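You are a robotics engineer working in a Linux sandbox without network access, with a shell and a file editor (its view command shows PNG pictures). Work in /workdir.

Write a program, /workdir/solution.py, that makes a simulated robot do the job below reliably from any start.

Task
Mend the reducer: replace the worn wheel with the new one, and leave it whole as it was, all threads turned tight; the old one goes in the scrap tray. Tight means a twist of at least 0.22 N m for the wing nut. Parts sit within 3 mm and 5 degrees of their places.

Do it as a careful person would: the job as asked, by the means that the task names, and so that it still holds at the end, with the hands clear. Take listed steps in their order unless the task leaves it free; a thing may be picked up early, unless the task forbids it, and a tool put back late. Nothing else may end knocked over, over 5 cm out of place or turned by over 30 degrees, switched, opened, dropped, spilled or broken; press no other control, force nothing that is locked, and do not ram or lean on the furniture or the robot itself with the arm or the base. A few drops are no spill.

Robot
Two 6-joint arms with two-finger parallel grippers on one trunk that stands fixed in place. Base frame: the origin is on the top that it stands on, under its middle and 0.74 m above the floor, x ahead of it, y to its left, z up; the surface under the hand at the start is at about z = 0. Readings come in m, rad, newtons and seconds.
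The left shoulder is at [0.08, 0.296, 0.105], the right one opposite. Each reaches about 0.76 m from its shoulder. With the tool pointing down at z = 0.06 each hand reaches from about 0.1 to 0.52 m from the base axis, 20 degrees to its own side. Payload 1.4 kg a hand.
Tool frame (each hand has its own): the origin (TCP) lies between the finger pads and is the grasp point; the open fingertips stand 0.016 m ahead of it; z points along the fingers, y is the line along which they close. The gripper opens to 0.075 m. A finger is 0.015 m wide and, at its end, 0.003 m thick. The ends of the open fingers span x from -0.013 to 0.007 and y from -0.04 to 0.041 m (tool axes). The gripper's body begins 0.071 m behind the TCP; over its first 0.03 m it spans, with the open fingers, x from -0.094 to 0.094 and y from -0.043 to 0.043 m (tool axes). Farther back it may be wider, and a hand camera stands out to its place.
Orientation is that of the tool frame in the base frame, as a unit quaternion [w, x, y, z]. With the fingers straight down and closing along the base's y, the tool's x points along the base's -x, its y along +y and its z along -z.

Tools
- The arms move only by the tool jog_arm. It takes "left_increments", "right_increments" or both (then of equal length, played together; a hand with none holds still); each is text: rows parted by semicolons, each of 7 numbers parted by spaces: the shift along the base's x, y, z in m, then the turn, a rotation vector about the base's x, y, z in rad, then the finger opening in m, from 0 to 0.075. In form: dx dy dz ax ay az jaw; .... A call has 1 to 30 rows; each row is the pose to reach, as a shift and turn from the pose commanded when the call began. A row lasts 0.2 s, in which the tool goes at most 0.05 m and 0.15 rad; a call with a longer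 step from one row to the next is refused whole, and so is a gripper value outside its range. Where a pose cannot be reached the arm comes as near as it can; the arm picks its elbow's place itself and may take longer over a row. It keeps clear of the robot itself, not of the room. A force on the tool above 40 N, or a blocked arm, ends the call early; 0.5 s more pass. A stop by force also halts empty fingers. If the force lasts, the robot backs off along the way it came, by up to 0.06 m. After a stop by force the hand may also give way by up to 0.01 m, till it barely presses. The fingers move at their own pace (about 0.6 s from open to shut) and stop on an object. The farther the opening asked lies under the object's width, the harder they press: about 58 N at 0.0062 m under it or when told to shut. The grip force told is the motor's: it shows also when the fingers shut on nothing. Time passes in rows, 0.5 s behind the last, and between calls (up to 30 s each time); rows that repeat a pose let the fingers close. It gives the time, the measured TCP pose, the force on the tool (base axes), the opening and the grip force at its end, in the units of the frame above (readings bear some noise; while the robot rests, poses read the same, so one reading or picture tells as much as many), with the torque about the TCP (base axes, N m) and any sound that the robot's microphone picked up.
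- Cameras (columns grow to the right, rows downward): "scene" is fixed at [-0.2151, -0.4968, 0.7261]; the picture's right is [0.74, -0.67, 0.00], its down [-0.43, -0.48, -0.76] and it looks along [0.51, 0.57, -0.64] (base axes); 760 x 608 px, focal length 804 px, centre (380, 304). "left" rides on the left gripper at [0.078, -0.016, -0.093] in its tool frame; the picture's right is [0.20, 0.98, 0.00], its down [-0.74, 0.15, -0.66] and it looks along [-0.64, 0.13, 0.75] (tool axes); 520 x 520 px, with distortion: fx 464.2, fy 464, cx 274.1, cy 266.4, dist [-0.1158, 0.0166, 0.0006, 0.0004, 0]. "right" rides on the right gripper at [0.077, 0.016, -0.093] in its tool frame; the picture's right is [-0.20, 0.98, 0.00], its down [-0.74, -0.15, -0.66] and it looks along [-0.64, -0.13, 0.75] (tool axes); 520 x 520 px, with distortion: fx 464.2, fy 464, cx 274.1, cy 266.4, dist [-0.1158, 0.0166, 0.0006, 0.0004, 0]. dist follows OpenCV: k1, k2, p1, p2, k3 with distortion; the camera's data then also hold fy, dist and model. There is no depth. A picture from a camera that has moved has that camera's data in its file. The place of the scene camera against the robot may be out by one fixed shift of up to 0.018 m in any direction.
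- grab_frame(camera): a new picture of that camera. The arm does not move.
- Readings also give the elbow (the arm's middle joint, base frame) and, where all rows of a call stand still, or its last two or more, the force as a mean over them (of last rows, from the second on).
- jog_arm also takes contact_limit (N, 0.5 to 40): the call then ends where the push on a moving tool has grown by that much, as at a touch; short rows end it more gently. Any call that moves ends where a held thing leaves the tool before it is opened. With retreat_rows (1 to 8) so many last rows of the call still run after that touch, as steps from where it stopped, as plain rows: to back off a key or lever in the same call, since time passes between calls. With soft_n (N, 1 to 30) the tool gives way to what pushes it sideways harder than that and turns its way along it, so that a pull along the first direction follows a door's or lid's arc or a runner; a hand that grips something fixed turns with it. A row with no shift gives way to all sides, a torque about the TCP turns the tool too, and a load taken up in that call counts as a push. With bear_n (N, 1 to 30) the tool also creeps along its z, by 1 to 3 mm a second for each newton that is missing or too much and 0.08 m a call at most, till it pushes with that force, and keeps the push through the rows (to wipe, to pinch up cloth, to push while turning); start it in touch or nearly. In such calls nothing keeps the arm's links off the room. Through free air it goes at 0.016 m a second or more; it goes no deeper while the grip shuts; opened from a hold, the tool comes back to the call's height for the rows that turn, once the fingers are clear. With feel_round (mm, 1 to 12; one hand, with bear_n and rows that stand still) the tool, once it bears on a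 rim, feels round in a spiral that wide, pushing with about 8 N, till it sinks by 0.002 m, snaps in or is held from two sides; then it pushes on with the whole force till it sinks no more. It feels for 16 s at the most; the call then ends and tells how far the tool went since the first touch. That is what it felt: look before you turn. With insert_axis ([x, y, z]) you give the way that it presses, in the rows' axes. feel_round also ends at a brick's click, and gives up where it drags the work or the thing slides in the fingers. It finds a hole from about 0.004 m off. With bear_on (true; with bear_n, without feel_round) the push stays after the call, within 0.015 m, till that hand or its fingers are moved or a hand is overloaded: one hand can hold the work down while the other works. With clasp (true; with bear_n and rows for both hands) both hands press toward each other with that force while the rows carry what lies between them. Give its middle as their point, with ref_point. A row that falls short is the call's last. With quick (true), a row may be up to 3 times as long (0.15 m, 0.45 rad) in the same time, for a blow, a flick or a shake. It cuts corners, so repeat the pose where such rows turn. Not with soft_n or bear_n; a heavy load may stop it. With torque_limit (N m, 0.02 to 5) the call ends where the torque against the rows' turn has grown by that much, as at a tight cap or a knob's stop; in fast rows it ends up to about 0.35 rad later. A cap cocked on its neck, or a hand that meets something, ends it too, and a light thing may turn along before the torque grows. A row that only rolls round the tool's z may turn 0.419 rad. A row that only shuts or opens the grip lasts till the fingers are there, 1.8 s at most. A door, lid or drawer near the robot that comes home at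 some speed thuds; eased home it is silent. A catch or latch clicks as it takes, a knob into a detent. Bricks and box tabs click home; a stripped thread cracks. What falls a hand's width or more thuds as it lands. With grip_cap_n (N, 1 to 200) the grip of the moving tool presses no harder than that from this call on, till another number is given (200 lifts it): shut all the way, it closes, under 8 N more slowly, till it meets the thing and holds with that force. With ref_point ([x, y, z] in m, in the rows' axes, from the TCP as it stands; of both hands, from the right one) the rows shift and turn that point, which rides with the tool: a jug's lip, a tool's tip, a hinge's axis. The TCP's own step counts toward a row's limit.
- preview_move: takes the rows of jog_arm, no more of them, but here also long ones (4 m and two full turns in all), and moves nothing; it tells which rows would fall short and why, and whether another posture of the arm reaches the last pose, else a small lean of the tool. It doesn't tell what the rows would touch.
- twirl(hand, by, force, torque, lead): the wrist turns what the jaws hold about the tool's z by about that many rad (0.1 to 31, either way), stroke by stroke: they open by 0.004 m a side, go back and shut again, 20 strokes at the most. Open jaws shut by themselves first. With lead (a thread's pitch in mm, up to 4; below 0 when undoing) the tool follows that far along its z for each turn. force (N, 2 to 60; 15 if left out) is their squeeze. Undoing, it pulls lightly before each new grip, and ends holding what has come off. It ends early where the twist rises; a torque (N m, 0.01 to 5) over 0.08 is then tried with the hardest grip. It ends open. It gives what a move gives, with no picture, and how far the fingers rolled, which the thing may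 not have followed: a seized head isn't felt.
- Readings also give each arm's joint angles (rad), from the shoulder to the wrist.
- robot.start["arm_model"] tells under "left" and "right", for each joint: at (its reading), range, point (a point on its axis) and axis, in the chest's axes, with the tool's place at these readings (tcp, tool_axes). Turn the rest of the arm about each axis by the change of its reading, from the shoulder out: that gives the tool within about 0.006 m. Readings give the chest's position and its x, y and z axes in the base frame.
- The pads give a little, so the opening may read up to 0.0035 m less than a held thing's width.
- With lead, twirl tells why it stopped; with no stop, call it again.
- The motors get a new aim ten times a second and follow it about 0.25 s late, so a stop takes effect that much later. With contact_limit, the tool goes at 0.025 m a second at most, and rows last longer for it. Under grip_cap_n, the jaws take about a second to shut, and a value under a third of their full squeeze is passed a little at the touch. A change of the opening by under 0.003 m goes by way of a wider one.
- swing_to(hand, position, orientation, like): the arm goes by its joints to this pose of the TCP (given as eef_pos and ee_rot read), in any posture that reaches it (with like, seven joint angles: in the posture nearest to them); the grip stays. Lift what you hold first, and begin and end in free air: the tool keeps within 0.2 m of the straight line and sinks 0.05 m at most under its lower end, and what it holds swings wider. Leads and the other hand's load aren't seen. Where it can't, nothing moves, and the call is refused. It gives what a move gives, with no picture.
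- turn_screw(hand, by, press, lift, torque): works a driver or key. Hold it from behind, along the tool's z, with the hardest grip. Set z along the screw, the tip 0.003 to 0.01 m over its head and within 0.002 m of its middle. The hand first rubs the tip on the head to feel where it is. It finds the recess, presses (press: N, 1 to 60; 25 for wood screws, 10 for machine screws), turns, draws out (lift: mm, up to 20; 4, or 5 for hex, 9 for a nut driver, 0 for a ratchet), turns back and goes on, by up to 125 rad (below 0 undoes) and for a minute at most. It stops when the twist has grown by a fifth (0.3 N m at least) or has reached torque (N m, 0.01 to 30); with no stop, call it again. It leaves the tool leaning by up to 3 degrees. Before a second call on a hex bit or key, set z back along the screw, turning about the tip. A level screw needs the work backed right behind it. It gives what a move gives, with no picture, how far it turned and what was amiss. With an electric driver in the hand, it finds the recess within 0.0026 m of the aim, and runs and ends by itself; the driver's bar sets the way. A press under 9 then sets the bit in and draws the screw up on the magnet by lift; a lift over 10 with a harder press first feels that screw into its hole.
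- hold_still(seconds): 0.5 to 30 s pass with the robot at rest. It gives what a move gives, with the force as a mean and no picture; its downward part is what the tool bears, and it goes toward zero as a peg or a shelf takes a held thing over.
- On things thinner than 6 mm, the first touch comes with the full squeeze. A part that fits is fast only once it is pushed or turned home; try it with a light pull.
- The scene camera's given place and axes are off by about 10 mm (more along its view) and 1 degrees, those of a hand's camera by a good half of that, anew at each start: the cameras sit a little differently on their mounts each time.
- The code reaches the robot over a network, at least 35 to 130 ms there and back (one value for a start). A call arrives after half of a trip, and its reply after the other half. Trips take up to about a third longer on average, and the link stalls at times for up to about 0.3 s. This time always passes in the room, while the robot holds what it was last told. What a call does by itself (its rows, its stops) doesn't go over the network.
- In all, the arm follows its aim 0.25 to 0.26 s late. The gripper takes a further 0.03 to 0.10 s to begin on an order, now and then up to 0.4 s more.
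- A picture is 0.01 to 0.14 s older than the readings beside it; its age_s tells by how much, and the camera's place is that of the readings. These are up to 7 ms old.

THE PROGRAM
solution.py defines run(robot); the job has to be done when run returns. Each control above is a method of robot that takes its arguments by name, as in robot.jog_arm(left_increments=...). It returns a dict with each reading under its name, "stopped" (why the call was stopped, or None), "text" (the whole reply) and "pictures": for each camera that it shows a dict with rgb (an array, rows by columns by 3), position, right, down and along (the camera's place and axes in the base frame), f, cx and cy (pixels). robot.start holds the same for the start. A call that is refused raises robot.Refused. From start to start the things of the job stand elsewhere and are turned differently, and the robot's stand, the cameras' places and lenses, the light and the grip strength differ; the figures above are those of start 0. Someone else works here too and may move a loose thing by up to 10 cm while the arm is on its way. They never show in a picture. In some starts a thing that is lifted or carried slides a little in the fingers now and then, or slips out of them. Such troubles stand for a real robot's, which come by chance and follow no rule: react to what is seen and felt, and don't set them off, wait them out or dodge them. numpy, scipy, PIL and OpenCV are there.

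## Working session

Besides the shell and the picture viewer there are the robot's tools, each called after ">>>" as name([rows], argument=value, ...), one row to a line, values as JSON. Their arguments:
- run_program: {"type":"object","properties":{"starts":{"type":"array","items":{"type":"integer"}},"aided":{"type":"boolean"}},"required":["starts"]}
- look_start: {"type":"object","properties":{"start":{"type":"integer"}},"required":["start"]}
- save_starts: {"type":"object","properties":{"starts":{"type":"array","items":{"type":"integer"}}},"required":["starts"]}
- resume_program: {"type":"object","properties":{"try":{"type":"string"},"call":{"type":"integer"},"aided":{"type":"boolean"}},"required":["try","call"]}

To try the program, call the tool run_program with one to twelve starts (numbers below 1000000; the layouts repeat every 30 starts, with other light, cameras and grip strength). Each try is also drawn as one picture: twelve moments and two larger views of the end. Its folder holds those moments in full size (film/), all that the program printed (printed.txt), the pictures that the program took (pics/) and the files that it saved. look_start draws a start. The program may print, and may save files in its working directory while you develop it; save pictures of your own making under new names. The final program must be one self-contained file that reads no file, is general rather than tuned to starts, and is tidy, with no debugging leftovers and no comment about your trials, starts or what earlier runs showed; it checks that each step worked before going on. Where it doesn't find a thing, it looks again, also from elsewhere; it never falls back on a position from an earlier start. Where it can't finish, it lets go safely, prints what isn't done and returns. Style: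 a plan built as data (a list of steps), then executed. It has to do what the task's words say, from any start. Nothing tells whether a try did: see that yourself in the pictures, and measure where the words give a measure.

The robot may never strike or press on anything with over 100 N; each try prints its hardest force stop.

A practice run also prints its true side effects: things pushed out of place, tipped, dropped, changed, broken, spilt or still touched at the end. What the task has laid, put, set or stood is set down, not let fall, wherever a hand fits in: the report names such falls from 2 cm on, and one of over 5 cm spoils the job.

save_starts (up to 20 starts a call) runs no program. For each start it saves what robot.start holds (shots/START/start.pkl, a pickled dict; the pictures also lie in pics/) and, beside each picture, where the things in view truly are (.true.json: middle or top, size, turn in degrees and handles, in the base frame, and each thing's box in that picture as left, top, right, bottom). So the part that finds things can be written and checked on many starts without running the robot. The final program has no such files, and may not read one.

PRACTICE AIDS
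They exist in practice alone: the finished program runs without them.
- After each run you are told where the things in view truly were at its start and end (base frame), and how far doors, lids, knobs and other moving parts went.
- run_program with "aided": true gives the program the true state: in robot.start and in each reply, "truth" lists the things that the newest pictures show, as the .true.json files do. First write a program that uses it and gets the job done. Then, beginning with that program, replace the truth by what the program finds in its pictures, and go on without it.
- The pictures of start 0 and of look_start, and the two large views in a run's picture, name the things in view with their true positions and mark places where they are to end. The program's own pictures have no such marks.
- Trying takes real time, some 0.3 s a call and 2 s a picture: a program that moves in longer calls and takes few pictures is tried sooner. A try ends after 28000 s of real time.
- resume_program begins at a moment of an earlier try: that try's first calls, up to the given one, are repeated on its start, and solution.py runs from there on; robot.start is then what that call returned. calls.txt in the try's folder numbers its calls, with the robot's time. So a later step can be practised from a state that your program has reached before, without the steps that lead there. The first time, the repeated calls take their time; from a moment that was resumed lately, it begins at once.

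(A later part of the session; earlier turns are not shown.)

```bash
cd /workdir && sed -n 1,330p src/h_job.py
```

```text
# ---------------------------------------------------------------- handling the parts

ROCKING = DEG * np.array([1.2, -1.2, 2.5, -2.5, 4.5, -4.5])
TIGHT = 0.52            # N m as the mean of two readings, of which the wrist's own friction makes about 0.1
WINDUP = 2.0            # N m per radian at most, once a nut bears on the cover

Leg = namedtuple("Leg", "cost grip goal carrier")


class Fitter(Bench):
    """Takes, carries, fits and screws the parts.  `gripped` is the width of what the fingers hold.
    While that is a nut, `wrist` is the hand's yaw, which ranges over a half turn from `stroke`.
    `key` is the side of the shaft that bore the key, and `shaft_turn` how far it has been knocked round.
    `home` is where the reducer stood, if it had to be moved."""

    gripped = stroke = wrist = key = shaft_turn = home = None

    # choosing grips and ways

    def strain(self, arm, part, T, carrier):
        """For each of YAWS, how awkward it is for an arm to hold a part that stands at T."""
        strain, postures = np.full(len(YAWS), np.inf), {}
        mounted = carrier is self.reducer
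        if mounted and arm is not self.main:
            return strain
        heights = self.table.heights([self.bulk, *self.besides(part)], 6)
        for k, yaw in enumerate(YAWS):
            grip = part.grip_pose(T, yaw)
            q, points = arm.joints_for(grip), np.r_[apply(grip, hand_points(part.opening + 8)), arm.wrist_points(grip)]
            if q is None or abs(q[5]) > arm.chain.range[5, 1] - 0.15:
                continue
            if arm.joints_for(raised(grip, part.peg + 3 - T[2, 3] if mounted else 32)) is None:
                continue
            squeeze = 0 if mounted else max(0, 6 - self.clearance(points, heights))
            if squeeze < 14:
                strain[k], postures[k] = q[5] ** 2 + 0.4 * squeeze + 5 * part.failures(yaw), q
        order = sorted(postures, key=lambda k: postures[k][5])
        for side in (order[len(order) // 2:], order[:len(order) // 2][::-1]) if arm is self.arm else ():
            while side and (rows := arm.barred([postures[k] for k in side], part.opening + 8)):
                strain[side[rows[0]]], side = np.inf, side[rows[0] + 1:]
        return strain + 2 * (np.isinf(np.roll(strain, 1)) | np.isinf(np.roll(strain, -1)))

    def easiest(self, part, start, goals, carrier, before, after):
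        """The easiest leg from a pose to one of the goals, given the strains at both ends."""
        def along(strain, T):
            return strain[np.round((yaw_of(T) + part.grips) / YAWS[1]).astype(int) % len(YAWS)]
        costs = np.array([along(before, start) + along(after, goal) for goal in goals])
        goal, grip = np.unravel_index(np.argmin(costs), costs.shape)
        return Leg(costs[goal, grip], part.grips[grip], goals[goal], carrier)

    def free_places(self, part, arms):
        """Places near the reducer.  A light part goes farther out, to the middle of the arm's reach
        and clear of the ways that the heavy ones take."""
        places, hub, cover = self.table.places, self.reducer.at[:3, 3], self.cover
        light = part.weight < 1
        liking = -0.1 * np.abs(norm(places - hub) - (270 if light else 0))
        if light:
            parked = next(self.free_places(cover, [self.main]), cover.at) if cover.carrier else cover.at
            ways = np.vstack([np.linspace(hub, end[:3, 3], 10) for end in (self.tray.at, self.new.at, parked)])
            liking += 0.3 * np.minimum(norm(places[..., None, :] - ways).min(-1), 135)
            liking -= 0.25 * np.maximum(np.abs(norm(places[..., :2] - self.arm.foot) - 275) - 20, 0)
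        return self.table.free_places(part.radius, self.besides(part), arms, liking)

    def next_leg(self, part, goals, carrier):
        """How the arm in use brings a part to one of the goals, or else to a place on the table
        from which it can be brought there.  Without goals, any free place will do."""
        arm = self.arm
        here = self.strain(arm, part, part.at, part.carrier)
        ends = {other: self.strain(other, part, goals[0], carrier) for other in self.arms} if goals else {arm: None}
        if goals and (leg := self.easiest(part, part.at, goals, carrier, here, ends[arm])).cost < np.inf:
            return leg
        for other in sorted(ends, key=lambda other: other is not arm):
            if np.isinf(here).all() or goals and np.isinf(ends[other]).all():
                continue
            least, best = np.inf, None
            for rank, place in enumerate(self.free_places(part, {arm, other})):
                down = self.strain(arm, part, place, None)
                up = down if other is arm else self.strain(other, part, place, None)
                for yaw in YAWS:
                    leg = self.easiest(part, part.at, [turned(place, yaw)], None, here, down)
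                    onward = self.easiest(part, leg.goal, goals, carrier, up, ends[other]).cost if goals else 0
                    if leg.cost + onward + 0.5 * rank < least:
                        least, best = leg.cost + onward + 0.5 * rank, leg
                if least < here.min() + 2:
                    break
            if best:
                return best
        return None

    def first_clear(self, part, holds):
        """Of some (cost, tool pose, width) for holding a part, the cheapest that the hand can get to,
        if need be with less of a margin to the slope."""
        arm, heights = self.arm, self.table.heights(self.besides(part), 4) + 0.1
        maps = [heights, heights - np.minimum(self.table.slope, 40)]
        for obstacles, (_, T, width) in itertools.product(maps, sorted(holds, key=lambda hold: hold[0])):
            jaw, poses = min(width + 16, 75), [raised(T, 25), T @ pose([0, 0, -25]), T]
            points = hand_points(jaw)
            points = points[(np.abs(points[:, 1]) > jaw / 2) | (points[:, 2] < -55)]
            room = min(self.clearance(apply(P, points), obstacles) for P in poses)
            if room > (3 if part.fallen else -1) and self.clearance(arm.wrist_points(T), heights) > 0:
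                inward = pose(np.r_[-15 * heading(arm.bearing(T)), 0])
                path = [arm.joints_for(P) for P in poses + [inward @ P for P in poses]]
                if all(q is not None for q in path) and not arm.barred(path, jaw):
                    part.failed.append(yaw_of(T))
                    return T, width
        raise Trouble(f"the hand has no room for the {part.name}")

    def awkwardness(self, T):
        """A cost for how far the wrist is rolled, and the tool leans, in pose T."""
        return 0.1 * wrap(yaw_of(T) - self.arm.bearing(T)) ** 2 + 0.5 * (np.pi - lean_of(T)) ** 2

    # taking

    def check_mounted(self, part):
        if not self.inspect(part):
            raise Trouble(f"the {part.name} is not to be seen in the reducer")

    def grasp(self, part, grip):
        """Shut the fingers on a part, with the hand at yaw `grip` against it."""
        def target(above):
            return raised(part.grip_pose(part.at, yaw_of(part.at) + grip), above)
        arm, mounted = self.arm, part.carrier is self.reducer
        part.failed.append(yaw_of(target(0)))
        self.travel(target(max(part.peg - part.at[2, 3] - 10, 25) if mounted else 25),
                    part.opening + (0 if mounted else 8), within=2)
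        for above in (12, 0):
            shot = self.arm.snap()
            if mounted:
                self.align(shot)
            elif not self.follow(shot, part):
                raise Trouble(f"the {part.name} is not where it was")
            arm.go(target(above), pace=8, within=1.2 if above else 0.7)
        self.shut(part, part.width)

    def shut(self, part, width):
        self.arm.go(width - 6.5, free=False)
        if abs(self.arm.width - width) > 2.5:
            raise Trouble(f"the fingers missed the {part.name}")
        self.gripped = width
        part.failed.clear()

    def check_hold(self, shot):
        """Measure how the held part sits in the fingers; it may have slid down or tipped."""
        def merit(fit):
            return fit.score - 0.04 * abs((inv(pads) @ fit.at @ inv(part.at) @ pads)[0, 3])
        arm, part = self.arm, self.held
        axes, pads = arm.at[:3, :3], arm.at @ pose([0, 0, PADS])
        guesses = [pads @ pose([0, 0, slid], rot([0, tipped * DEG, 0])) @ inv(pads) @ part.at
                   for slid in (-3, 0, 3, 6, 9) for tipped in range(-20, 21, 5)]
        snug = refined([(shot, ())], part.shape, part.at, (0.7, 0.7, 0.7, 0.5, 0.7, 1.5), axes)
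        loose = max((refined([(shot, ())], part.shape, T, (1.2, 1, 2, 1.5, 4, 3), axes, (6, 4, 3, 3, 2, 2))
                     for T in likely_poses(shot, part.shape, guesses, (), 24, 5)), key=merit)
        fit = loose if merit(loose) > merit(snug) + 0.06 else snug
        if fit.score < 0.4 and not part.fallen or abs(arm.width - self.gripped) > 2.5:
            raise Trouble(f"the {part.name} has slipped")
        if not part.fallen:
            part.put(fit.at, arm)

    def carrying(self, T):
        """The tool's pose that brings the held part to T."""
        return T @ inv(self.held.local)

    def feed(self, T, slack, floor=-np.inf):
        """Slide the held part along its peg to T, rocking it if it catches.
        Tells whether it came within `slack` of there, or of the height `floor` that stops it."""
        def arrived():
            return abs(self.held.at[2, 3] - max(T[2, 3], floor)) < slack
        self.arm.go(self.carrying(T), pace=4, free=False)
        for start, end in zip(np.r_[0, ROCKING], ROCKING):
            if arrived():
                break
            turns = np.linspace(start, end, int(abs(end - start) / (0.5 * DEG)) + 2)[1:]
            self.arm.go(*[self.carrying(turned(T, turn)) for turn in turns], free=False)
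        return arrived()

    def draw_off(self):
        """Lift the held part straight off its peg."""
        part = self.held
        base = upright(*(self.reducer.at @ part.seat)[:2, 3], 0, yaw_of(part.at))
        first = min(part.at[2, 3] + 8, part.peg + 3)
        for z in np.linspace(first, part.peg + 3, int((part.peg + 3 - first) / 12) + 2):
            if not self.feed(raised(base, z), 5):
                raise Trouble(f"the {part.name} does not come off")

    def take(self, part, grip):
        arm, mounted = self.arm, part.carrier is self.reducer
        self.grasp(part, grip)
        hand = inv(self.reducer.at) @ arm.at
        self.put(part, part.at, arm)
        part.local[1, 3], arm.load = 0, part.weight * UP
        if mounted:
            self.draw_off()
        else:
            arm.go(raised(arm.at, 12), pace=5, free=False)
        shot = self.arm.snap()
        self.check_hold(shot)
        if mounted and part is self.worn and self.key is None:
            self.key = yaw_of(hand @ part.local) + keyway_turn(shot, part.at)
            self.new.seat = turned(self.new.seat, self.key)

    # putting

    def release(self, part):
        """Ease the pressure, open the fingers and lift them clear of a part."""
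        self.arm.load = np.zeros(3)
        self.arm.go(min(self.gripped + 16, 75) if part.fallen else part.opening, free=False)
        self.arm.go(self.arm.leaning(raised(self.arm.at, 55 if part.fallen else 28)), pace=8)

    def let_go(self, carrier):
        part = self.held
        self.put(part, part.at if part.fallen else level(part.at), carrier)
        self.release(part)

    def set_down(self, goal, carrier):
        """Stand the held part on the table or in the tray."""
        arm, part = self.arm, self.held
        if carrier:
            if not self.see(carrier):
                raise Trouble(f"the {carrier.name} is not where it was")
            goal = pose(carrier.at[:3, 3] + 4 * UP, goal[:3, :3])
        self.travel(self.carrying(raised(goal, 12)), within=2.5)
        self.check_hold(self.arm.snap())
        for depth in (3, 6, 9, 12):
            arm.go(arm.leaning(self.carrying(raised(goal, -depth))), pace=4, free=False)
            if part.at[2, 3] > goal[2, 3] - depth + 2.3:
                break
        if abs(part.at[2, 3] - goal[2, 3]) > 8:
            raise Trouble(f"the {part.name} finds no footing")
        self.let_go(carrier)
        if not (part.fallen or self.follow(self.arm.snap(), part) or self.see(part)):
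            raise Trouble(f"the {part.name} does not stand where it was put")

    def slide_on(self, goal):
        """Thread the held part on its peg and lower it as far as it goes."""
        def target(z, shift=(0, 0)):
            onto_key = self.shaft_turn if part is self.new and z > 37 else 0
            return self.reducer.at @ upright(*part.seat[:2, 3] + shift, z, yaw + onto_key)
        arm, part, yaw = self.arm, self.held, yaw_of(inv(self.reducer.at) @ goal)
        self.travel(self.carrying(target(part.peg + 16)))
        for shift in ((0, 0), (0.9, 0.5), (-0.9, 0.5), (0, -1)):
            for within in (1.0, 0.5):
                shot = self.arm.snap()
                self.check_hold(shot)
                if lean_of(pose(R=DOWN) @ part.local) > 7 * DEG:
                    raise Trouble(f"the {part.name} has tipped in the fingers")
                self.align(shot)
                arm.go(self.carrying(target(part.peg + 3, shift)), within=within)
            heights = np.linspace(part.peg - 5, part.rest - 4, int((part.peg - part.rest - 2) / 7) + 2)
            if (all(self.feed(target(z), 4.2) for z in heights[:-1])
                    and self.feed(target(heights[-1]), 1.5, part.rest)):
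                self.let_go(self.reducer)
                shot = self.arm.snap()
                self.align(shot)
                if not self.on_peg(shot, part):
                    self.check_mounted(part)
                return
            self.draw_off()
        raise Trouble(f"the {part.name} does not go on")

    def lay_down(self):
        """Put the held part on a free place, as nearly upright as the hand can turn it."""
        part, holds = self.held, []
        for rank, place in enumerate(self.free_places(part, [self.arm])):
            for yaw, pitch in itertools.product(YAWS[::2], range(-45, 46, 5)):
                T = pose(place[:3, 3], (hand_pose(0, 0, 0, yaw, pitch * DEG) @ part.local)[:3, :3])
                tool = self.carrying(raised(T, -apply(T, part.hull)[:, 2].min()))
                steady = any(low <= lean_of(T) / DEG <= high for low, high in part.steady)
                cost = 1.5 * lean_of(T) + (0 if steady else 3) + self.awkwardness(tool) + 0.03 * rank
                holds.append((cost + part.failures(yaw), tool, self.gripped))
        tool, _ = self.first_clear(part, holds)
        self.set_down(tool @ part.local, None)
        part.failed.clear()

    def stand_up(self, part):
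        """With a leaning hand, take a part that has fallen or stands in a cramped place,
        and put it on a free place as nearly upright as may be."""
        arm, holds = self.arm, []
        for span in part.spans if part.fallen else [Span(part.hold - PADS + 1.5, part.width, range(-60, 36, 5))]:
            for yaw, pitch in itertools.product(YAWS if part.fallen else part.grips, DEG * np.array(span.pitches)):
                T = part.at @ hand_pose(0, 0, span.height, yaw, pitch) @ pose([0, 0, -PADS])
                if lean_of(T) > 130 * DEG:
                    cost = abs(pitch) - 0.6 * min(abs(pitch), 0.7) + self.awkwardness(T) + part.failures(yaw_of(T))
                    holds.append((cost, T, span.width))
        T, width = self.first_clear(part, holds)
        self.travel(T @ pose([0, 0, -25]), min(width + 16, 75), within=2)
        grip, shot = inv(part.at) @ T, arm.snap()
        fit = self.match(shot, part, [part.at], [2] * 6, 30, part.all_round)
        if fit.score > GLIMPSED:
            part.put(fit.at)
        for back in (12, 0):
            arm.go(part.at @ grip @ pose([0, 0, -back]), pace=8, within=1.5)
        self.shut(part, width)
        self.put(part, arm.at @ inv(grip), arm)
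        arm.load = part.weight * UP
        arm.go(arm.leaning(raised(arm.at, 25)), pace=5, free=False)
        self.lay_down()

    def move(self, part, goals, carrier):
        """Make one leg of a part's way to one of the goals."""
        leg = self.next_leg(part, goals, carrier)
        other = next(arm for arm in self.arms if arm is not self.arm)
        if not leg and other.distance(part.at) < REACH + 30 and part.carrier is not self.reducer:
            self.use(other)
            leg = self.see(part) and self.next_leg(part, goals, carrier)
        if part.carrier is not self.reducer and (not leg or len(part.failed) in (2, 3)):
            self.locate(part, self.arm_for(part.at, None))
            return self.stand_up(part)
        if not leg:
            raise Trouble(f"no arm can move the {part.name}")
        if not leg.carrier and not self.vacant(leg.goal, part.radius):
            raise Trouble(f"the place for the {part.name} is taken")
        self.take(part, leg.grip)
        if leg.carrier is self.reducer:
            self.slide_on(leg.goal)
        else:
            self.set_down(leg.goal, leg.carrier)

    def bring(self, part, arrived, carrier=None, places=()):
        """Move a part, leg by leg, till it has arrived: at one of these places in a carrier, else on the table."""
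        for _ in range(8):
            self.locate(part, carrier and self.arm_for(carrier.at, self.main))
            if part.fallen and not arrived():
                self.stand_up(part)
            elif not arrived():
                self.move(part, [carrier.at @ place for place in places], carrier)
            if arrived():
                return
        raise Trouble(f"the {part.name} does not get to its place")

    # screwing
```

```bash
cd /workdir && sed -n 331,520p src/h_job.py; cat src/i_run.py
```

```text
    def stroke_for(self, nut):
        """The hand's least yaw in the easiest half turn that it can give a nut; None if it has no room."""
        strain = self.strain(self.main, nut, self.reducer.at @ nut.seat, self.reducer)
        totals = sum(np.roll(strain, -k) for k in range(len(YAWS) // 2 + 1))
        return YAWS[np.argmin(totals)] if np.isfinite(totals).any() else None

    def grip_nut(self, nut):
        self.check_mounted(nut)
        self.stroke = self.stroke_for(nut)
        if self.stroke is None:
            raise Trouble(f"the hand has no room to turn the {nut.name}")
        self.wrist = self.stroke + (yaw_of(nut.at) - self.stroke) % np.pi
        self.grasp(nut, self.wrist - yaw_of(nut.at))

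    def spin(self, nut, angle, press=0.0):
        """Turn a gripped nut counterclockwise by `angle`, with a new grip after each half turn."""
        def arc(turn, rise=0.0, sink=0.0):
            shares = np.linspace(0, 1, int(abs(turn) / 0.4) + 2)[1:]
            poses = [nut.grip_pose(raised(nut.at, s * rise - sink), self.wrist + s * turn) for s in shares]
            self.wrist += turn
            return poses

        def room():
            return np.clip(angle, self.stroke - self.wrist, self.stroke + np.pi - self.wrist)
        while abs(angle) > 0.02:
            regrip = [nut.opening, *arc(-np.sign(angle) * np.pi), nut.width - 6.5] if abs(room()) < 0.01 else []
            turn = room()
            rise = np.clip(nut.local[2, 3] + LEAD * turn / (2 * np.pi), nut.seat[2, 3], nut.rest) - nut.local[2, 3]
            self.arm.go(*regrip, *arc(turn, rise, press), quick=True, free=False)
            nut.put(turned(raised(nut.at, rise), turn), self.reducer)
            angle -= turn
            if abs(self.arm.width - nut.width) > 3:
                raise Trouble(f"the fingers lost the {nut.name}")

    # sliding the reducer

    def roomier_place(self):
        """The nearest clear place for the reducer at which both nuts are farther from the arm's foot."""
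        def nearest_nut(shift):
            return min(self.main.distance(pose(shift) @ nut.at) for nut in self.nuts)
        room = self.table.room(self.table.heights([trunk(), self.tray, self.new], 0) == 0)
        corners = apply(self.reducer.at, np.vstack(self.reducer.shape.bodies))
        shifts = [shift for shift in box(range(-90, 91, 5), range(-90, 91, 5), [0])
                  if nearest_nut(shift) > max(148, nearest_nut(0 * UP) + 8)]
        return self.reducer.at[:3, 3] + min(
            shifts, key=lambda shift: norm(shift) - 2 * min(25, room[self.table.cells(corners + shift)].min()))

    def slide_reducer(self, place, slack):
        """Slide the closed reducer to within `slack` of a place, by the boss of its cover
        and bearing a part of its weight."""
        arm, reducer, cover = self.main, self.reducer, self.cover
        for _ in range(4):
            self.check_mounted(cover)
            way = place - reducer.at[:3, 3]
            if norm(way) < slack:
                return
            strain = sum(self.strain(arm, cover, pose(share * way) @ cover.at, reducer) for share in (0, 1))
            self.grasp(cover, self.easiest(cover, cover.at, [cover.at], reducer, strain, strain).grip)
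            grip, stood, aim, moved, going = arm.at, reducer.at, np.zeros(3), np.zeros(3), True
            arm.load = 12 * UP + 14 * unit(way)
            while going and moved @ unit(way) < norm(way) + 2.5 and norm(aim - moved) < 30:
                left = way + 4 * unit(way) - moved
                aim += unit(left) * min(norm(left), 10)
                going = arm.go(pose(aim) @ grip, pace=3, free=False)
                moved = gap(arm.at, grip)[:3] * [1, 1, 0]
                reducer.put(pose(moved - 3 * unit(way)) @ stood)
            arm.load = np.zeros(3)
            arm.go(reducer.at @ inv(stood) @ grip, pace=8, free=False)
            self.release(cover)
            if not going:
                cover.failed.append(yaw_of(grip))
        raise Trouble("the reducer does not slide")

    # the steps

    def make_room(self):
        """If the hand would meet its own arm in turning a nut, slide the reducer outward."""
        for _ in range(3):
            self.check_mounted(self.cover)
            if all(self.stroke_for(nut) is not None for nut in self.nuts):
                return
            self.home = self.reducer.at[:3, 3] if self.home is None else self.home
            self.slide_reducer(self.roomier_place(), 4)

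    def slide_back(self):
        if self.home is not None:
            self.slide_reducer(self.home, 12)

    def lay_aside(self, part):
        self.bring(part, lambda: not part.carrier and not part.fallen)

    def unscrew(self, nut):
        if nut.carrier is self.reducer:
            self.grip_nut(nut)
            turns = (nut.rest - nut.local[2, 3]) / LEAD + 0.6
            for _ in range(2):
                self.spin(nut, np.pi * turns)
                self.align(self.arm.snap())
            self.release(nut)
        self.lay_aside(nut)

    def scrap(self, part):
        """Set a part down in the tray.  If it has fallen in and cannot be taken again, it stays as it lies."""
        def inside():
            return np.all(np.abs(apply(inv(self.tray.at) @ part.at, part.hull)) < (63, 78, 75))
        self.locate(self.tray)
        try:
            self.bring(part, lambda: part.carrier is self.tray and inside(), self.tray,
                       [upright(0, 0, 4, yaw) for yaw in YAWS])
        except Trouble:
            if self.held or not (part.fallen and inside()):
                raise
            self.recover()
            if not (self.survey(part) and inside()):
                raise

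    def fit(self, part):
        places = [turned(part.seat, turn) for turn in (YAWS if part in self.nuts else [0])]
        self.bring(part, lambda: self.seated(part), self.reducer, places)

    def fit_wheel(self, part):
        """Look whether the key on the shaft is still where it was, and fit a wheel."""
        self.use(self.main)
        facing = wrap(yaw_of(self.reducer.at @ part.seat) + np.pi - self.main.bearing(self.reducer.at))
        shot = self.view(raised(self.reducer.at, 50), np.clip(facing, -1.4, 1.4), 85)
        turn = key_turn(shot, self.reducer.at @ part.seat) if abs(facing) < 2 and self.sight(shot) else 0
        self.shaft_turn = turn if abs(turn) > ROCKING.max() else 0
        self.fit(part)

    def screw_tight(self, nut):
        """Run a nut down till it is nearly home, then turn on by small steps till it is tight."""
        self.grip_nut(nut)
        for _ in range(6):
            turns = (nut.local[2, 3] - nut.seat[2, 3]) / LEAD - 0.6
            if turns < 0.4:
                break
            self.spin(nut, -2 * np.pi * min(turns, 2), 1.5 * (nut.local[2, 3] > nut.rest - 1))
            counted, shot = nut.local, self.arm.snap()
            self.align(shot)
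            if not self.on_peg(shot, nut) or nut.local[2, 3] < counted[2, 3] + 1:
                nut.local = counted
        else:
            raise Trouble(f"the {nut.name} does not take the thread")
        highest = [0, 0]
        for _ in range(70):
            self.spin(nut, -max((TIGHT - max(highest)) / WINDUP, 0.08))
            highest = sorted([*highest, self.arm.twist])[1:]
            if np.mean(highest) >= TIGHT:
                break
        self.release(nut)
        self.check_mounted(nut)
        if np.mean(highest) < TIGHT or nut.local[2, 3] > nut.seat[2, 3] + 1.5:
            raise Trouble(f"the {nut.name} is not tight")

    def recover(self):
        """After a mishap: put down what is still held, and get the hand clear."""
        arm, part = self.arm, self.held
        if part:
            arm.go(arm.jaw, free=False)
            peg = self.reducer.at @ part.seat
            threaded = norm(part.at[:2, 3] - peg[:2, 3]) < 5 and part.at[2, 3] < part.peg - 2
            if abs(arm.width - self.gripped) > 4:
                part.fallen = bool(part.spans)
                over_peg = norm(part.at[:2, 3] - peg[:2, 3]) < 15
                self.put(part, level(part.at), self.reducer if over_peg and not part.fallen else None)
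            elif threaded:
                for z in np.arange(part.at[2, 3] - 4, part.rest - 8, -6):
                    if not self.feed(upright(*peg[:2, 3], z, yaw_of(part.at)), 4.2, part.rest):
                        break
                self.let_go(self.reducer)
            else:
                self.lay_down()
        if arm:
            arm.load = np.zeros(3)
            arm.go(min(max(arm.jaw, arm.width + 8), 75), free=False)
            if not arm.aim_known:
                arm.back_out()
            self.travel(hand_pose(*arm.at[:2, 3], max(arm.at[2, 3], 115), yaw_of(arm.at)))

    def give_up(self):
        self.recover()
        if self.arm:
            self.withdraw()


# ---------------------------------------------------------------- the job

def make_plan(fitter):
    """The steps: what each is called, what does it, and to what."""
    first, second = fitter.nuts
    return [
        ("find the reducer", fitter.find_reducer),
        ("map the table", fitter.map_table),
        ("find the new wheel", fitter.locate, fitter.new),
        ("find the scrap tray", fitter.locate, fitter.tray),
        ("make room to turn the wing nuts", fitter.make_room),
        ("take off the first wing nut", fitter.unscrew, first),
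        ("take off the second wing nut", fitter.unscrew, second),
        ("take off the cover", fitter.lay_aside, fitter.cover),
        ("take off the spacer", fitter.lay_aside, fitter.spacer),
        ("put the worn wheel in the scrap tray", fitter.scrap, fitter.worn),
        ("fit the new wheel", fitter.fit_wheel, fitter.new),
        ("fit the spacer", fitter.fit, fitter.spacer),
        ("fit the cover", fitter.fit, fitter.cover),
        ("put on the first wing nut", fitter.fit, first),
        ("tighten the first wing nut", fitter.screw_tight, first),
        ("put on the second wing nut", fitter.fit, second),
        ("tighten the second wing nut", fitter.screw_tight, second),
        ("leave the reducer where it stood", fitter.slide_back),
        ("take the hand away", fitter.withdraw),
    ]


def attempt(fitter, name, action, *things):
    """Do a step, and after a mishap try it again; tells whether it got done."""
    for mishaps in range(7):
        try:
            if mishaps:
                fitter.recover()
            action(*things)
            return True
        except Exception as trouble:
            print(f"{name}: {trouble}")
    return False


def run(robot):
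    fitter = Fitter(robot)
    plan = make_plan(fitter)
    for index, step in enumerate(plan):
        if not attempt(fitter, *step):
            attempt(fitter, "let go", fitter.give_up)
            print("Not done: " + "; ".join(name for name, *_ in plan[index:]))
            return
    print("The reducer is mended.")
```

```bash
cd /workdir && cat src/d_chain.py src/e_arm.py; cat dev/harness.py dev/drop.py dev/drop4.py
```

```text
# ---------------------------------------------------------------- the arms

JOINTS = [0, 1, 3, 4, 5, 6]


class Chain:
    """The kinematics of one arm, as the robot tells them."""

    def __init__(self, start, side):
        model = start["arm_model"][side]
        chest = np.array(start["chest position"])
        self.at = np.array(model["at"])[JOINTS]
        self.range = np.array(model["range"])[JOINTS]
        self.points = 1000 * (np.array(model["point"])[JOINTS] + chest)
        self.axes = unit(np.array(model["axis"])[JOINTS])
        axes = Rotation.from_matrix(np.transpose(model["tool_axes"])).as_matrix()
        self.tool = pose(1000 * (model["tcp"] + chest), axes)

    def forward(self, q):
        """The tool's pose, and a point and the direction of each joint's axis."""
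        T, points, axes = np.eye(4), [], []
        for point, axis, angle in zip(self.points, self.axes, q - self.at):
            points.append(apply(T, point))
            axes.append(T[:3, :3] @ axis)
            R = rot(axis * angle)
            T = T @ pose(point - R @ point, R)
        return T @ self.tool, np.array(points), np.array(axes)

    def solve(self, T, q):
        """Joint angles near q that bring the tool to T, or None."""
        q = np.array(q, float)
        scale = np.r_[np.full(3, 0.003), np.ones(3)]
        for _ in range(25):
            tool, points, axes = self.forward(q)
            error = gap(T, tool) * scale
            if np.abs(error).max() < 1e-5:
                return q
            J = (np.c_[np.cross(axes, tool[:3, 3] - points), axes] * scale).T
            step = np.linalg.solve(J.T @ J + 1e-5 * np.eye(6), J.T @ error)
            q += step / max(1, np.abs(step).max() / 0.5)
        return None


METRES = np.array([1e-3, 1e-3, 1e-3, 1, 1, 1, 1e-3])
STIFFNESS = 1e3 * np.array([120, 120, 120, 15, 15, 10])         # N mm per radian
FRICTION = 1e-3 * np.array([5.5, 10, 10, 6.5, 7, 6.5])          # how far each joint trails its aim
PLAY = DEG * np.array([0.15, 0.04, 0.02, 0.04, 0.03, 0.04])     # how far each link trails its motor
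PLAY_SPREAD = DEG * np.array([0.12, 0.07, 0.07, 0.1, 0.1, 0.1])
ERROR_SPREAD = np.r_[DEG * np.array([1, 0.7, 1, 3, 3, 4]), 16, 16, 5, DEG * np.array([0.6, 1.2, 4]), PLAY_SPREAD]
SLIDE = [6, 7, 11]      # the errors that look the same as a shift and a turn of the reducer


def hand_pose(x, y, z, yaw, pitch=0.0):
    """The tool pointing down, its camera looking along `yaw`; `pitch` lifts the camera's side."""
    return pose([x, y, z], rz(yaw) @ DOWN @ rot([0, pitch, 0]))


class Arm:
    """One arm.  It learns from pictures where its tool truly is (`at`).  `errors` holds the
    offsets of its joints, a shift and turn of the whole arm about `pivot`, and the joints' play."""

    def __init__(self, robot, side):
        self.robot, self.side = robot, side
        self.chain = Chain(robot.start, side)
        self.foot = self.chain.points[0, :2]
        self.pivot, self.calibrated = upright(*self.foot), False
        self.errors, self.doubt = np.zeros(18), np.diag(ERROR_SPREAD ** 2)
        self.q = self.chain.at
        self.note(robot.start)
        self.mount = inv(self.read) @ Shot(robot.start["pictures"][side]).camera
        self.aim, self.jaw = self.read, min(self.width, 75)
        self.droop, self.learning, self.load = np.zeros(6), 0.6, np.zeros(3)
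        self.free = self.aim_known = True

    def note(self, reply):
        """Take in the readings of a reply."""
        def reading(name):
            return np.array(reply[f"{self.side}_{name}"], float)
        self.read = pose(1000 * reading("eef_pos"), Rotation.from_quat(np.roll(reading("ee_rot"), -1)).as_matrix())
        self.width, self.twist = 1000 * float(reading("grip_width")), reading("moment")[2]
        told = reading("joint angles")[JOINTS]
        q = self.chain.solve(self.read, told)
        q = told if q is None else q
        moved, self.q = q - self.q, q
        kept = np.r_[np.ones(12), 0.95 * np.exp(-np.abs(moved) / 0.015)]
        self.errors = kept * self.errors - np.r_[np.zeros(12), (1 - kept[12:]) * PLAY * np.tanh(moved / 0.004)]
        drift = np.r_[np.full(6, (0.03 * DEG) ** 2 * norm(moved[:5])), np.zeros(6)]
        self.doubt = self.doubt * np.outer(kept, kept) + np.diag(np.r_[drift, (1 - kept[12:] ** 2) * PLAY_SPREAD ** 2])

    def frame(self, errors):
        return nudged(self.pivot, errors[6:12]) @ inv(self.pivot)

    def tool(self, errors):
        return self.frame(errors) @ self.chain.forward(self.q + errors[:6] + errors[12:])[0]

    @property
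    def at(self):
        return self.tool(self.errors)

    def distance(self, T):
        return norm(T[:2, 3] - self.foot)

    def bearing(self, T):
        return angle_of(T[:2, 3] - self.foot)

    def wrist_points(self, T):
        """Points on the wrist's motor, which stands out away from the foot, when the tool is at T."""
        wrist = T @ pose([-44, 0, -166])
        across, along = np.r_[heading(self.bearing(wrist) + np.pi / 2), 0], T[:3, 2]
        return wrist[:3, 3] + box((0, 50, 85), (-32, 32), (0, 32)) @ [unit(np.cross(along, across)), across, along]

    def joints_for(self, T):
        """The readings at which the tool is truly at T, or None if it is out of reach."""
        first, last, bearing = self.chain.axes[0, 2], self.chain.axes[5, 2], self.bearing(T)
        guess = [first * bearing, 0.2, 1.7, 1.2, 1.57, last * wrap(yaw_of(T) - bearing)]
        q = self.chain.solve(inv(self.frame(self.errors)) @ T, guess)
        if q is None:
            return None
        q = q - self.errors[:6] - self.errors[12:]
        return q if np.all((q > self.chain.range[:, 0] + 0.03) & (q < self.chain.range[:, 1] - 0.03)) else None

    def leaning(self, T):
        """Pose T, leaning outward as far as it takes to bring it within reach."""
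        axis = np.r_[heading(self.bearing(T) - np.pi / 2), 0]
        leans = (nudged(T, np.r_[0, 0, 0, lean * axis]) for lean in np.arange(0, 0.6, 0.03))
        return next((L for L in leans if self.joints_for(L) is not None), T)

    def rows(self, aims):
        """The argument of jog_arm for a list of commanded poses, each with its opening."""
        rows, turn = [], np.zeros(3)
        for aim, jaw in aims:
            step = gap(aim, self.aim)
            turn = min(step[3:], step[3:] - 2 * np.pi * unit(step[3:]), key=lambda way: norm(way - turn))
            rows.append(" ".join(f"{value:.6f}" for value in np.r_[step[:3], turn, jaw] * METRES))
        return {f"{self.side}_increments": "; ".join(rows)}

    def barred(self, path, jaw):
        """The indices of those joint waypoints at which the arm, coming from above, would meet the robot."""
        first = self.frame(self.errors) @ self.chain.forward(path[0] + self.errors[:6])[0]
        above = self.joints_for(self.leaning(hand_pose(*first[:2, 3], 130, yaw_of(first))))
        approach = [] if above is None else [(self.q + above) / 2, above]
        reply = self.robot.preview_move(**self.rows([(self.chain.forward(q)[0], jaw) for q in approach + path]))
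        short = re.search(r"fall short: rows? ([\d, ]+)", reply["text"])
        rows = [int(row) - 1 - len(approach) for row in re.findall(r"\d+", short.group(1))] if short else []
        return [row for row in rows if row >= 0]

    def send(self, aims, **options):
        """Play commanded poses; tells whether the robot took all of them."""
        reply = self.robot.jog_arm(**self.rows(aims), **options)
        self.note(reply)
        self.aim, self.jaw = aims[-1]
        whole = not reply["stopped"] and "out of reach" not in reply["text"]
        if not whole:
            self.aim, self.aim_known = self.chain.forward(self.q + self.sag(self.q))[0], False
        if reply["stopped"]:
            raise Trouble(f"the {self.side} arm was stopped: {reply['stopped']}")
        return whole

    def sag(self, q):
        """How far each joint hangs behind its aim under the arm's weight and the force that it exerts."""
        tool, points, axes = self.chain.forward(q)
        return self.droop + np.cross(axes, tool[:3, 3] - points) @ self.load / STIFFNESS

    def drive(self, path, pace=35.0, free=True, quick=False):
        """Follow joint waypoints at `pace` mm a row, aiming past each by what friction holds back.
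        A plain number is a new opening; at the path's start it also eases the arm's pressure.
        free: the hand touches nothing."""
        start = self.chain.solve(self.aim, self.q)
        aim, jaw, before, q, aims = self.q if start is None else start, self.jaw, self.q, self.q, []
        wind = np.clip(aim - q - self.sag(q), -FRICTION, FRICTION)
        excess = (aim - q - self.sag(q) - wind) * (free and self.free)
        for goal in path:
            if np.isscalar(goal):
                if not aims:
                    aim, wind = q + self.sag(q), np.zeros(6)
                aims += [(self.chain.forward(aim)[0], opening) for opening in (jaw, goal)]
                jaw = goal
                continue
            wind += (FRICTION * np.sign(goal - q) - wind) * (1 - np.exp(-np.abs(goal - q) / 0.004))
            excess *= np.exp(-np.abs(goal - q) / 0.03)
            end = np.clip(goal + self.sag(goal) + wind + excess, *(self.chain.range + [0.013, -0.013]).T)
            way = [self.chain.forward(between)[0] for between in np.linspace(aim, end, 5)]
            steps = np.array([gap(b, a) for a, b in zip(way, way[1:])])
            count = 4 * max(norm(steps[:, :3]).max() / pace, norm(steps[:, 3:]).max() / (0.42 if quick else 0.14))
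            aims += [(self.chain.forward(between)[0], jaw) for between in np.linspace(aim, end, int(count) + 2)[1:]]
            aim, before, q = end, q, goal
        self.free = False
        whole = all(self.send(aims[k:k + 30], quick=quick) for k in range(0, len(aims), 30))
        if whole and free:
            self.learn(aim, self.q - before)
        return whole

    def learn(self, aim, moved):
        """After a move through free air, correct the droop; or the aim, if the robot had changed it."""
        surprise = (1 - np.exp(-(moved / 0.01) ** 2)) * (aim - self.q - FRICTION * np.sign(moved) - self.sag(self.q))
        if self.aim_known:
            self.droop = self.droop + self.learning * surprise
            self.learning = max(0.2, self.learning * (0.65 + 0.35 * np.exp(-(moved[1:3] / 0.01) ** 2).mean()))
        else:
            self.aim, self.learning = self.chain.forward(aim - surprise)[0], 0.6
        self.free = self.aim_known = True

    def go(self, *poses, within=None, **options):
        """Take the tool through these true poses; tells whether the robot took all of them.
        With `within`, correct it till it is that near the last."""
        path, droop = [T if np.isscalar(T) else self.joints_for(T) for T in poses], self.droop
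        if any(q is None for q in path):
            raise Trouble(f"the {self.side} arm cannot reach a pose")
        whole = self.drive(path, **options)
        if within:
            for attempt in range(8):
                if not within * (1 + 0.1 * attempt) < self.miss(poses[-1]) < (within + 4 if attempt > 1 else np.inf):
                    break
                self.go(poses[-1])
            if self.miss(poses[-1]) > within + 2:
                self.droop, self.learning = droop, 0.7
                raise Trouble(f"the {self.side} hand does not get to its place")
        return whole

    def back_out(self):
        """Take a step back along the tool or, if the robot's body bars that, up and to some side."""
        place = self.at[:3, 3] * [1, 1, 0]
        outward = unit(place - np.r_[self.foot, 0])
        for way in (-self.at[:3, 2], UP + unit(place), UP + outward, UP - outward, unit(place)):
            T = pose(25 * way) @ self.at
            if self.joints_for(T) is None or self.go(T, pace=10):
                return

    def miss(self, T):
        error = gap(T, self.at)
        return max(norm(error[:2]), 0.6 * abs(error[2]), 50 * norm(error[3:]))

    def snap(self):
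        """A picture from the hand's camera, with the fingers marked."""
        shot = Shot(self.robot.grab_frame(camera=self.side)["pictures"][self.side])
        shot.camera = self.at @ self.mount
        for body in finger_shape(self.width).bodies:
            shot.cover(apply(inv(self.mount), body), 3)
        shot.clear[465:] = 0
        return shot

    def find_mount(self):
        """Measure where the camera sits on the hand, from the fingers at three openings."""
        views, told = [], self.mount
        for jaw in (30, 55, 75):
            self.go(jaw)
            shot, shape = self.snap(), finger_shape(self.width)
            shot.clear[:465] = 1
            views.append((shot, shape))
        guesses = [raised(inv(told), depth) for depth in np.arange(-16, 17, 2.0)]
        fits = []
        for _, k, shift in slide(shot, [traced(shot, shape, T)[1:] for T in guesses], 64)[:3]:
            seen = nudged(guesses[k], np.r_[shift * guesses[k][2, 3] / shot.K[0, 0], 0, 0, 0, 0])
            fits.append(Fit(lambda x: [(*view, inv(nudged(told, x)), ()) for view in views],
                            [5, 5, 5] + [0.3 * DEG] * 3, (12, 8, 5, 3, 2, 2), gap(inv(seen), told)))
        best = max(fits, key=lambda fit: fit.score)
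        if best.score > 0.6:
            self.mount = nudged(told, best.x)
        return best.score > 0.6

    def sight(self, shot, shape, T, others, slip=0.3, search=0):
        """Correct the arm's errors by a picture of a shape that stands at T, give or take `slip`.
        search: how many pixels off it may show.  Tells whether it was seen."""
        def seen(errors):
            return inv(self.tool(errors) @ self.mount) @ T

        def sights(x):
            return [(shot, shape, expected @ nudged(np.eye(4), root @ x) @ inv(centre), others)]
        centre, doubt = pose([0, 0, 55]), self.doubt.copy()
        doubt[SLIDE, SLIDE] += np.square([slip, slip, slip / 80])
        expected = seen(self.errors) @ centre
        J = np.transpose([gap(inv(expected) @ seen(self.errors + 1e-5 * e) @ centre, np.eye(4)) / 1e-5
                          for e in np.eye(18)])
        floor = np.diag(np.r_[0.08, 0.08, 0.15, np.full(3, 0.08 * DEG)] ** 2)
        root = np.linalg.cholesky(4 * J @ doubt @ J.T + 9 * floor)
        if search:
            guesses = [raised(seen(self.errors), depth) @ upright(0, 0, 0, turn * DEG)
                       for turn in range(-15, 16, 3) for depth in (-14, 0, 14)]
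            starts = [gap(inv(expected) @ swung(shot, guesses[k], centre[:3, 3], shift) @ centre, np.eye(4))
                      for _, k, shift in slide(shot, [traced(shot, shape, G, others)[1:] for G in guesses], search)[:3]]
            fit = max((Fit(sights, np.ones(6), (12, 8, 6, 4, 3, 2, 2), np.linalg.solve(root, start))
                       for start in starts), key=lambda fit: fit.score)
        else:
            fit = Fit(sights, np.ones(6))
        if fit.score < 0.6 or fit.count < (60 if search else 12):
            return False
        noise = root @ np.linalg.inv(fit.information / 2 + 1e-3 * np.eye(6)) @ root.T + floor
        gain = doubt @ J.T @ np.linalg.inv(J @ doubt @ J.T + noise)
        measured, prior = expected @ nudged(np.eye(4), root @ fit.x), self.errors
        for _ in range(4):
            left = gap(inv(seen(self.errors) @ centre) @ measured, np.eye(4))
            self.errors = prior + gain @ (left + J @ (self.errors - prior))
        doubt = (np.eye(18) - gain @ J) @ doubt
        self.doubt, shot.camera = (doubt + doubt.T) / 2, self.at @ self.mount
        return True

    def shed_slide(self):
        """Drop the errors that a move of the reducer explains; gives that move."""
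        before = self.frame(self.errors)
        self.errors[SLIDE] = 0
        return self.frame(self.errors) @ inv(before)




import pickle, os, time, traceback
np.set_printoptions(precision=1,suppress=True,linewidth=200)
class Rec:
    def __init__(s,robot,n=0): s.r=robot; s.start=robot.start; s.Refused=robot.Refused; s.n=n; s.truth=robot.start.get('truth'); s.t=0; s.last=robot.start
    def __getattr__(s,name):
        if name.startswith('__'): raise AttributeError(name)
        def f(**kw):
            try: r=getattr(s.r,name)(**kw)
            finally: s.n+=1
            if 'truth' in r and name=='grab_frame': s.truth=r['truth']
            if 't' in r: s.t=r['t']; s.last=r
            x=[l for l in r['text'].split('\n') if not l.startswith(('t:','left_','right_','chest','taken','every row')) and 'joints allow' not in l and not l.startswith('stops so far')]
            if x or r['stopped']: log(f'! {name}:',' / '.join(x)[:300])
            return r
        return f
REC=[None]; K=[0]; FITS=[]; DEPTH=[0]; T0=time.time(); LOG=[None]; JOB=[None]; MOVES=[]
def log(*a):
    if LOG[0] is None: LOG[0]=open('log.txt','a')
    print('[%d %.0fs]'%(REC[0].n,REC[0].t)+' '*DEPTH[0],*a,file=LOG[0],flush=True)
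_tr=Trouble.__init__
def tinit(s,*a): _tr(s,*a); log('!!!! TROUBLE',*a)
Trouble.__init__=tinit
def ps(T): return 'None' if T is None else '%s y%.1f l%.1f'%(T[:3,3],yaw_of(T)/DEG,min(lean_of(T),np.pi-lean_of(T))/DEG)
_fit=Fit.__init__
def fit_init(s,sights,*a,**k): _fit(s,sights,*a,**k); s._s=sights; FITS.append(s); del FITS[:-12]
Fit.__init__=fit_init
def draw(fit,name):
    shot,shape,T,others=fit._s(fit.x)[-1]
    rows,px,nm=traced(shot,shape,T,others)
    if not hasattr(shot,'marks'): shot.marks=[]
    if len(px): shot.marks.append((name,px,*nearest_edges(shot,px,nm,2)))
TN={'first wing nut':'wing nut','second wing nut':'wing nut','cover':'side cover','spacer':'steel spacer','reducer':'keyed shaft'}
def tru(th):
    ts=[t for t in REC[0].truth or [] if t['name']==TN.get(th.name,th.name) and 'centre' in t]
    if not ts or th.at is None: return ''
    t=min(ts,key=lambda t:norm(np.array(t['centre'])*1000-th.at[:3,3]))
    return ' TRUE [%.0f %.0f %.0f] y%s l%s'%(t['centre'][0]*1000,t['centre'][1]*1000,t['foot_top_z'][0]*1000,t['yaw'],t['tilt'])
def watch(cls,name,fits=False,before=False):
    if not hasattr(cls,name): return
    f=getattr(cls,name)
    def g(s,*a,**k):
        th=next((x for x in a if isinstance(x,Thing)),None)
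        if name in('check_hold','feed','let_go','set_down','slide_on','draw_off'): th=s.held
        if name in('sight','orient'): th=s.reducer
        if before: log(name,th.name if th else '',*[ps(x) for x in a if isinstance(x,np.ndarray) and x.shape==(4,4)],*['%.2f'%x for x in a if np.isscalar(x)],'...')
        if fits: FITS.clear()
        DEPTH[0]+=1; n0=REC[0].n
        try: r=f(s,*a,**k)
        except Trouble:
            if fits and FITS: draw(max(FITS,key=lambda f:f.score),name); log(name,'failed','/'.join('%.2f'%f.score for f in FITS),tru(th) if th else '')
            raise
        finally: DEPTH[0]-=1
        o=[name,'' if r is None or isinstance(r,(Shot,Fit)) else r if not isinstance(r,Leg) else 'cost %.1f grip %.0f goal %s %s'%(r.cost,r.grip/DEG,ps(r.goal),r.carrier and r.carrier.name)]
        if fits and FITS:
            b=max(FITS,key=lambda f:f.score); draw(b,name); o.append('sc '+'/'.join('%.2f'%f.score for f in FITS[:6])+' n%d'%b.count)
            if name=='find_mount': o.append(b.x[:3])
        if name=='feed': o.append('to %.1f calls %d'%(a[0][2,3],REC[0].n-n0))
        if name=='spin': o.append('by %.2f M %.2f w %.1f'%(a[1],s.arm.twist,s.arm.width))
        if name in('shut','travel'): o.append('%s hand %s w %.1f calls %d'%(s.arm.side,ps(s.arm.at),s.arm.width,REC[0].n-n0))
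        if name=='check_hold': o.append('local %s rot %s'%(th.local[:3,3],th.local[:2,2]/DEG))
        if name=='calibrate': e=s.arm.errors; o.append('%s err %s %s %s'%(s.arm.side,e[:6]/DEG,e[6:9],e[9:12]/DEG))
        if th is not None: o.append('%s %s%s'%(th.name,ps(th.at),tru(th) if fits else ''))
        log(*o); return r
    setattr(cls,name,g)
for n in('sight','orient','recognise','follow','on_peg'): watch(Bench,n,True)
watch(Arm,'find_mount',True); watch(Fitter,'check_hold',True)
for n in('calibrate','find'): watch(Bench,n,before=True)
watch(Bench,'travel')
watch(Bench,'survey',before=True); watch(Bench,'fell_back')
for n in('take','set_down','slide_on','recover','stand_up','lay_down'): watch(Fitter,n,before=True)
watch(Bench,'vacant'); watch(Fitter,'slide_reducer',before=True)
for n in('stroke_for','next_leg','grasp','feed','spin','let_go','shut'): watch(Fitter,n)
_any=any_pose
def any_pose(views,patches,part):
    fit=_any(views,patches,part); draw(fit,'any'); keep=part.local; part.local=fit.at
    log('any_pose sc %.2f n%d tilt %.0f'%(fit.score,fit.count,lean_of(fit.at)/DEG),apply(fit.at,[0,0,15]),tru(part)); part.local=keep; return fit
_fc=Fitter.first_clear
def first_clear(s,part,holds):
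    T,w=_fc(s,part,holds); log('first_clear hand',ps(T),'w',w,'cost %.2f of best %.2f'%(next(h[0] for h in holds if h[1] is T),min(h[0] for h in holds)),'part tilt %.0f'%(lean_of(T@part.local if s.held else pose(R=DOWN)@inv(T)@part.at)/DEG)); return T,w
Fitter.first_clear=first_clear
_kt=key_turn
def key_turn(shot,T):
    a=_kt(shot,T); log('key_turn %.0f'%(a/DEG),'seat %.0f'%(yaw_of(T)/DEG),tru(JOB[0].reducer)); return a
_drive=Arm.drive
def drive(s,path,**k):
    q0=s.q
    try: return _drive(s,path,**k)
    finally: MOVES.append(dict(n=REC[0].n,side=s.side,q0=q0,path=path[-3:],q=s.q,aim=s.chain.solve(s.aim,s.q),weight=s.load[2],droop=s.droop.copy(),free=s.free,F=REC[0].last.get(s.side+'_force')))
Arm.drive=drive
_snap=Arm.snap
def snap(s,*a,**k):
    shot=_snap(s,*a,**k); shot.n=REC[0].n; shot.mount=s.mount; shot.truth=REC[0].truth; shot.q=s.q; shot.side=s.side; shot.width=s.width
    shot.things={t.name:t.at for t in JOB[0].things}; SHOTS.append(shot); flush(3); return shot
Arm.snap=snap; SHOTS=[]
_init=Shot.__init__
def init(s,p): _init(s,p); s.picture=p
Shot.__init__=init
def flush(keep=0):
    while len(SHOTS)>keep:
        s=SHOTS.pop(0); d={k:v for k,v in s.__dict__.items() if k not in('rgb','responses','clear','picture')}
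        d['picture']={**s.picture,'rgb':cv2.imencode('.jpg',np.asarray(s.picture['rgb']),[cv2.IMWRITE_JPEG_QUALITY,95])[1]}; d['clear']=cv2.imencode('.png',s.clear)[1]
        with open('shots.pkl','ab') as f: pickle.dump(d,f)
class P(pickle.Pickler):
    def persistent_id(s,o): return 'robot' if isinstance(o,Rec) else ('cls',o.__name__) if isinstance(o,type) and globals().get(o.__name__) is o and o.__module__==__name__ else None
class U(pickle.Unpickler):
    def persistent_load(s,i): return REC[0] if i=='robot' else globals()[i[1]]
def save(job,k):
    import gzip
    with gzip.open(f'ck_{REC[0].n}.pkl','wb') as f: P(f).dump((job,k))
def load(run,n):
    import gzip
    REC[0].n=n; return U(gzip.open(f'/workdir/runs/{run}/ck_{n}.pkl','rb')).load()
RESUME=None; UNTIL=99
def main(robot):
    job,k0=load(*RESUME) if RESUME else (Fitter(robot),0); JOB[0]=job
    for k,(name,action,*args) in list(enumerate(make_plan(job)))[k0:UNTIL]:
        save(job,k); log('=====',k,name)
        if 'attempt' in globals():
            if not attempt(job,name,action,*args): print('GAVE UP'); attempt(job,'let go',job.give_up); break
        else: action(*args)
    print('end: call %d, %.0f s (real %.0f)'%(robot.n,robot.t,time.time()-T0))
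def run(robot):
    REC[0]=Rec(robot)
    try: main(REC[0])
    except Exception: print(traceback.format_exc()[-900:]); log(traceback.format_exc())
    finally: flush(); pickle.dump(MOVES,open('moves.pkl','wb'))
DROP={}
_send=Arm.send
def send(s,aims,**k):
    job=JOB[0]; part=job and job.held
    if part and part.name in DROP:
        d,c=DROP[part.name],job.reducer.at[:2,3]; off=s.at[:2,3]-s.read[:2,3]
        ds=[norm(s.at[:2,3]-c)]+[norm(a[:2,3]+off-c) for a,_ in aims]
        i=next((i for i in range(len(aims)) if (ds[i]-d)*(ds[i+1]-d)<=0),None)
        if i is not None:
            del DROP[part.name]; log('DROP',part.name,d,'row',i,'%.0f %.0f'%(ds[i],ds[i+1]))
            _send(s,aims[:i]+[(a,part.width+14) for a,_ in aims[i:i+2]],**k)
            raise Trouble('test drop')
    return _send(s,aims,**k)
Arm.send=send
def true_of(th):
    return next((t for t in REC[0].truth or [] if t['name']==TN.get(th.name,th.name) and 'centre' in t),None)
_attempt=attempt; RNG=[None]
def attempt(job,name,action,*args):
    r=REC[0]
    if RNG[0] is None: RNG[0]=np.random.default_rng(int(abs(r.start['left_eef_pos'][0]*1e4+r.start['right_eef_pos'][1]*1e7)))
    DROP.clear()
    if args and args[0] in(*job.nuts,job.spacer) and not name.startswith('tighten') and RNG[0].random()<(0.35 if name.startswith('take') else 0.7):
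        DROP[args[0].name]=RNG[0].uniform(70,200)
    ok=_attempt(job,name,action,*args)
    if not ok:
        r.grab_frame(camera='scene'); print(tru(args[0]))
    return ok
```

```bash
cd /workdir && cat dev/ck.py dev/moved.py; ls runs/045_start376 | head -40; ls runs/045_start376/film
```

```text
exec(open('/workdir/dev/lib.py').read())
import gzip
class U(pickle.Unpickler):
    def persistent_load(s,i): return None if i=='robot' else globals()[i[1]]
def ck(run,n): return U(gzip.open(f'/workdir/runs/{run}/ck_{n}.pkl','rb')).load()[0]
def mapim(job):
    t=job.table; h=t.heights(job.besides(),0)
    im=np.zeros((*h.shape,3),np.uint8); im[t.viewed]=(90,90,90); im[t.bare]=(0,130,0); im[...,2]=np.where(h>0,np.clip(120+h,0,255),im[...,2]); im[...,0]=np.where(t.slope>0,200,im[...,0])
    return cv2.resize(im[::-1,::-1],None,fx=3,fy=3,interpolation=cv2.INTER_NEAREST)
import glob,pickle,sys,os,re,numpy as np
# usage: moved.py run : things that moved while they were not the step's part
for d in sorted(glob.glob(f'runs/{sys.argv[1].replace("_","_start")}*')):
    if not os.path.exists(d+'/shots.pkl'): continue
    steps=[(int(m[1]),m[2]) for m in re.finditer(r'\[(\d+) \S+ +===== \d+ (.*)',open(d+'/log.txt').read())]
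    last={}; out=[]
    with open(d+'/shots.pkl','rb') as f:
        while True:
            try: s=pickle.load(f)
            except EOFError: break
            for t in s['truth'] or []:
                if 'centre' not in t or t['name'] not in('new wheel','scrap tray','leaflet','reducer housing','side cover','steel spacer','worn wheel'): continue
                v=np.r_[np.array(t['centre'])*1000,t['yaw']]; n=t['name']
                if n in last:
                    k,u=last[n]; names=[b for i,(a,b) in enumerate(steps) if a<=s['n'] and (i+1==len(steps) or steps[i+1][0]>=k)]
                    key={'side cover':'cover','steel spacer':'spacer'}.get(n,n if 'wheel' in n else '#')
                    e=v-u; e[3]=(e[3]+180)%360-180
                    if not any(key in b for b in names) and (np.abs(e[:3]).max()>1.5 or abs(e[3])>1.5 and 'spacer' not in n): out.append(f'{n} {k}-{s["n"]} {e.round(0).astype(int).tolist()}')
                last[n]=(s['n'],v)
    print(d,'; '.join(out))
calls.txt
ck_0.pkl
ck_117.pkl
ck_170.pkl
ck_198.pkl
ck_20.pkl
ck_223.pkl
ck_280.pkl
ck_32.pkl
ck_323.pkl
ck_35.pkl
ck_355.pkl
ck_418.pkl
ck_56.pkl
ck_63.pkl
film
film.png
log.txt
moves.pkl
pics
printed.txt
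shots.pkl
solution.py
00_0s.png
01_22s.png
02_45s.png
03_84s.png
04_117s.png
05_158s.png
06_204s.png
07_258s.png
08_324s.png
09_451s.png
10_559s.png
11_664s.png
```

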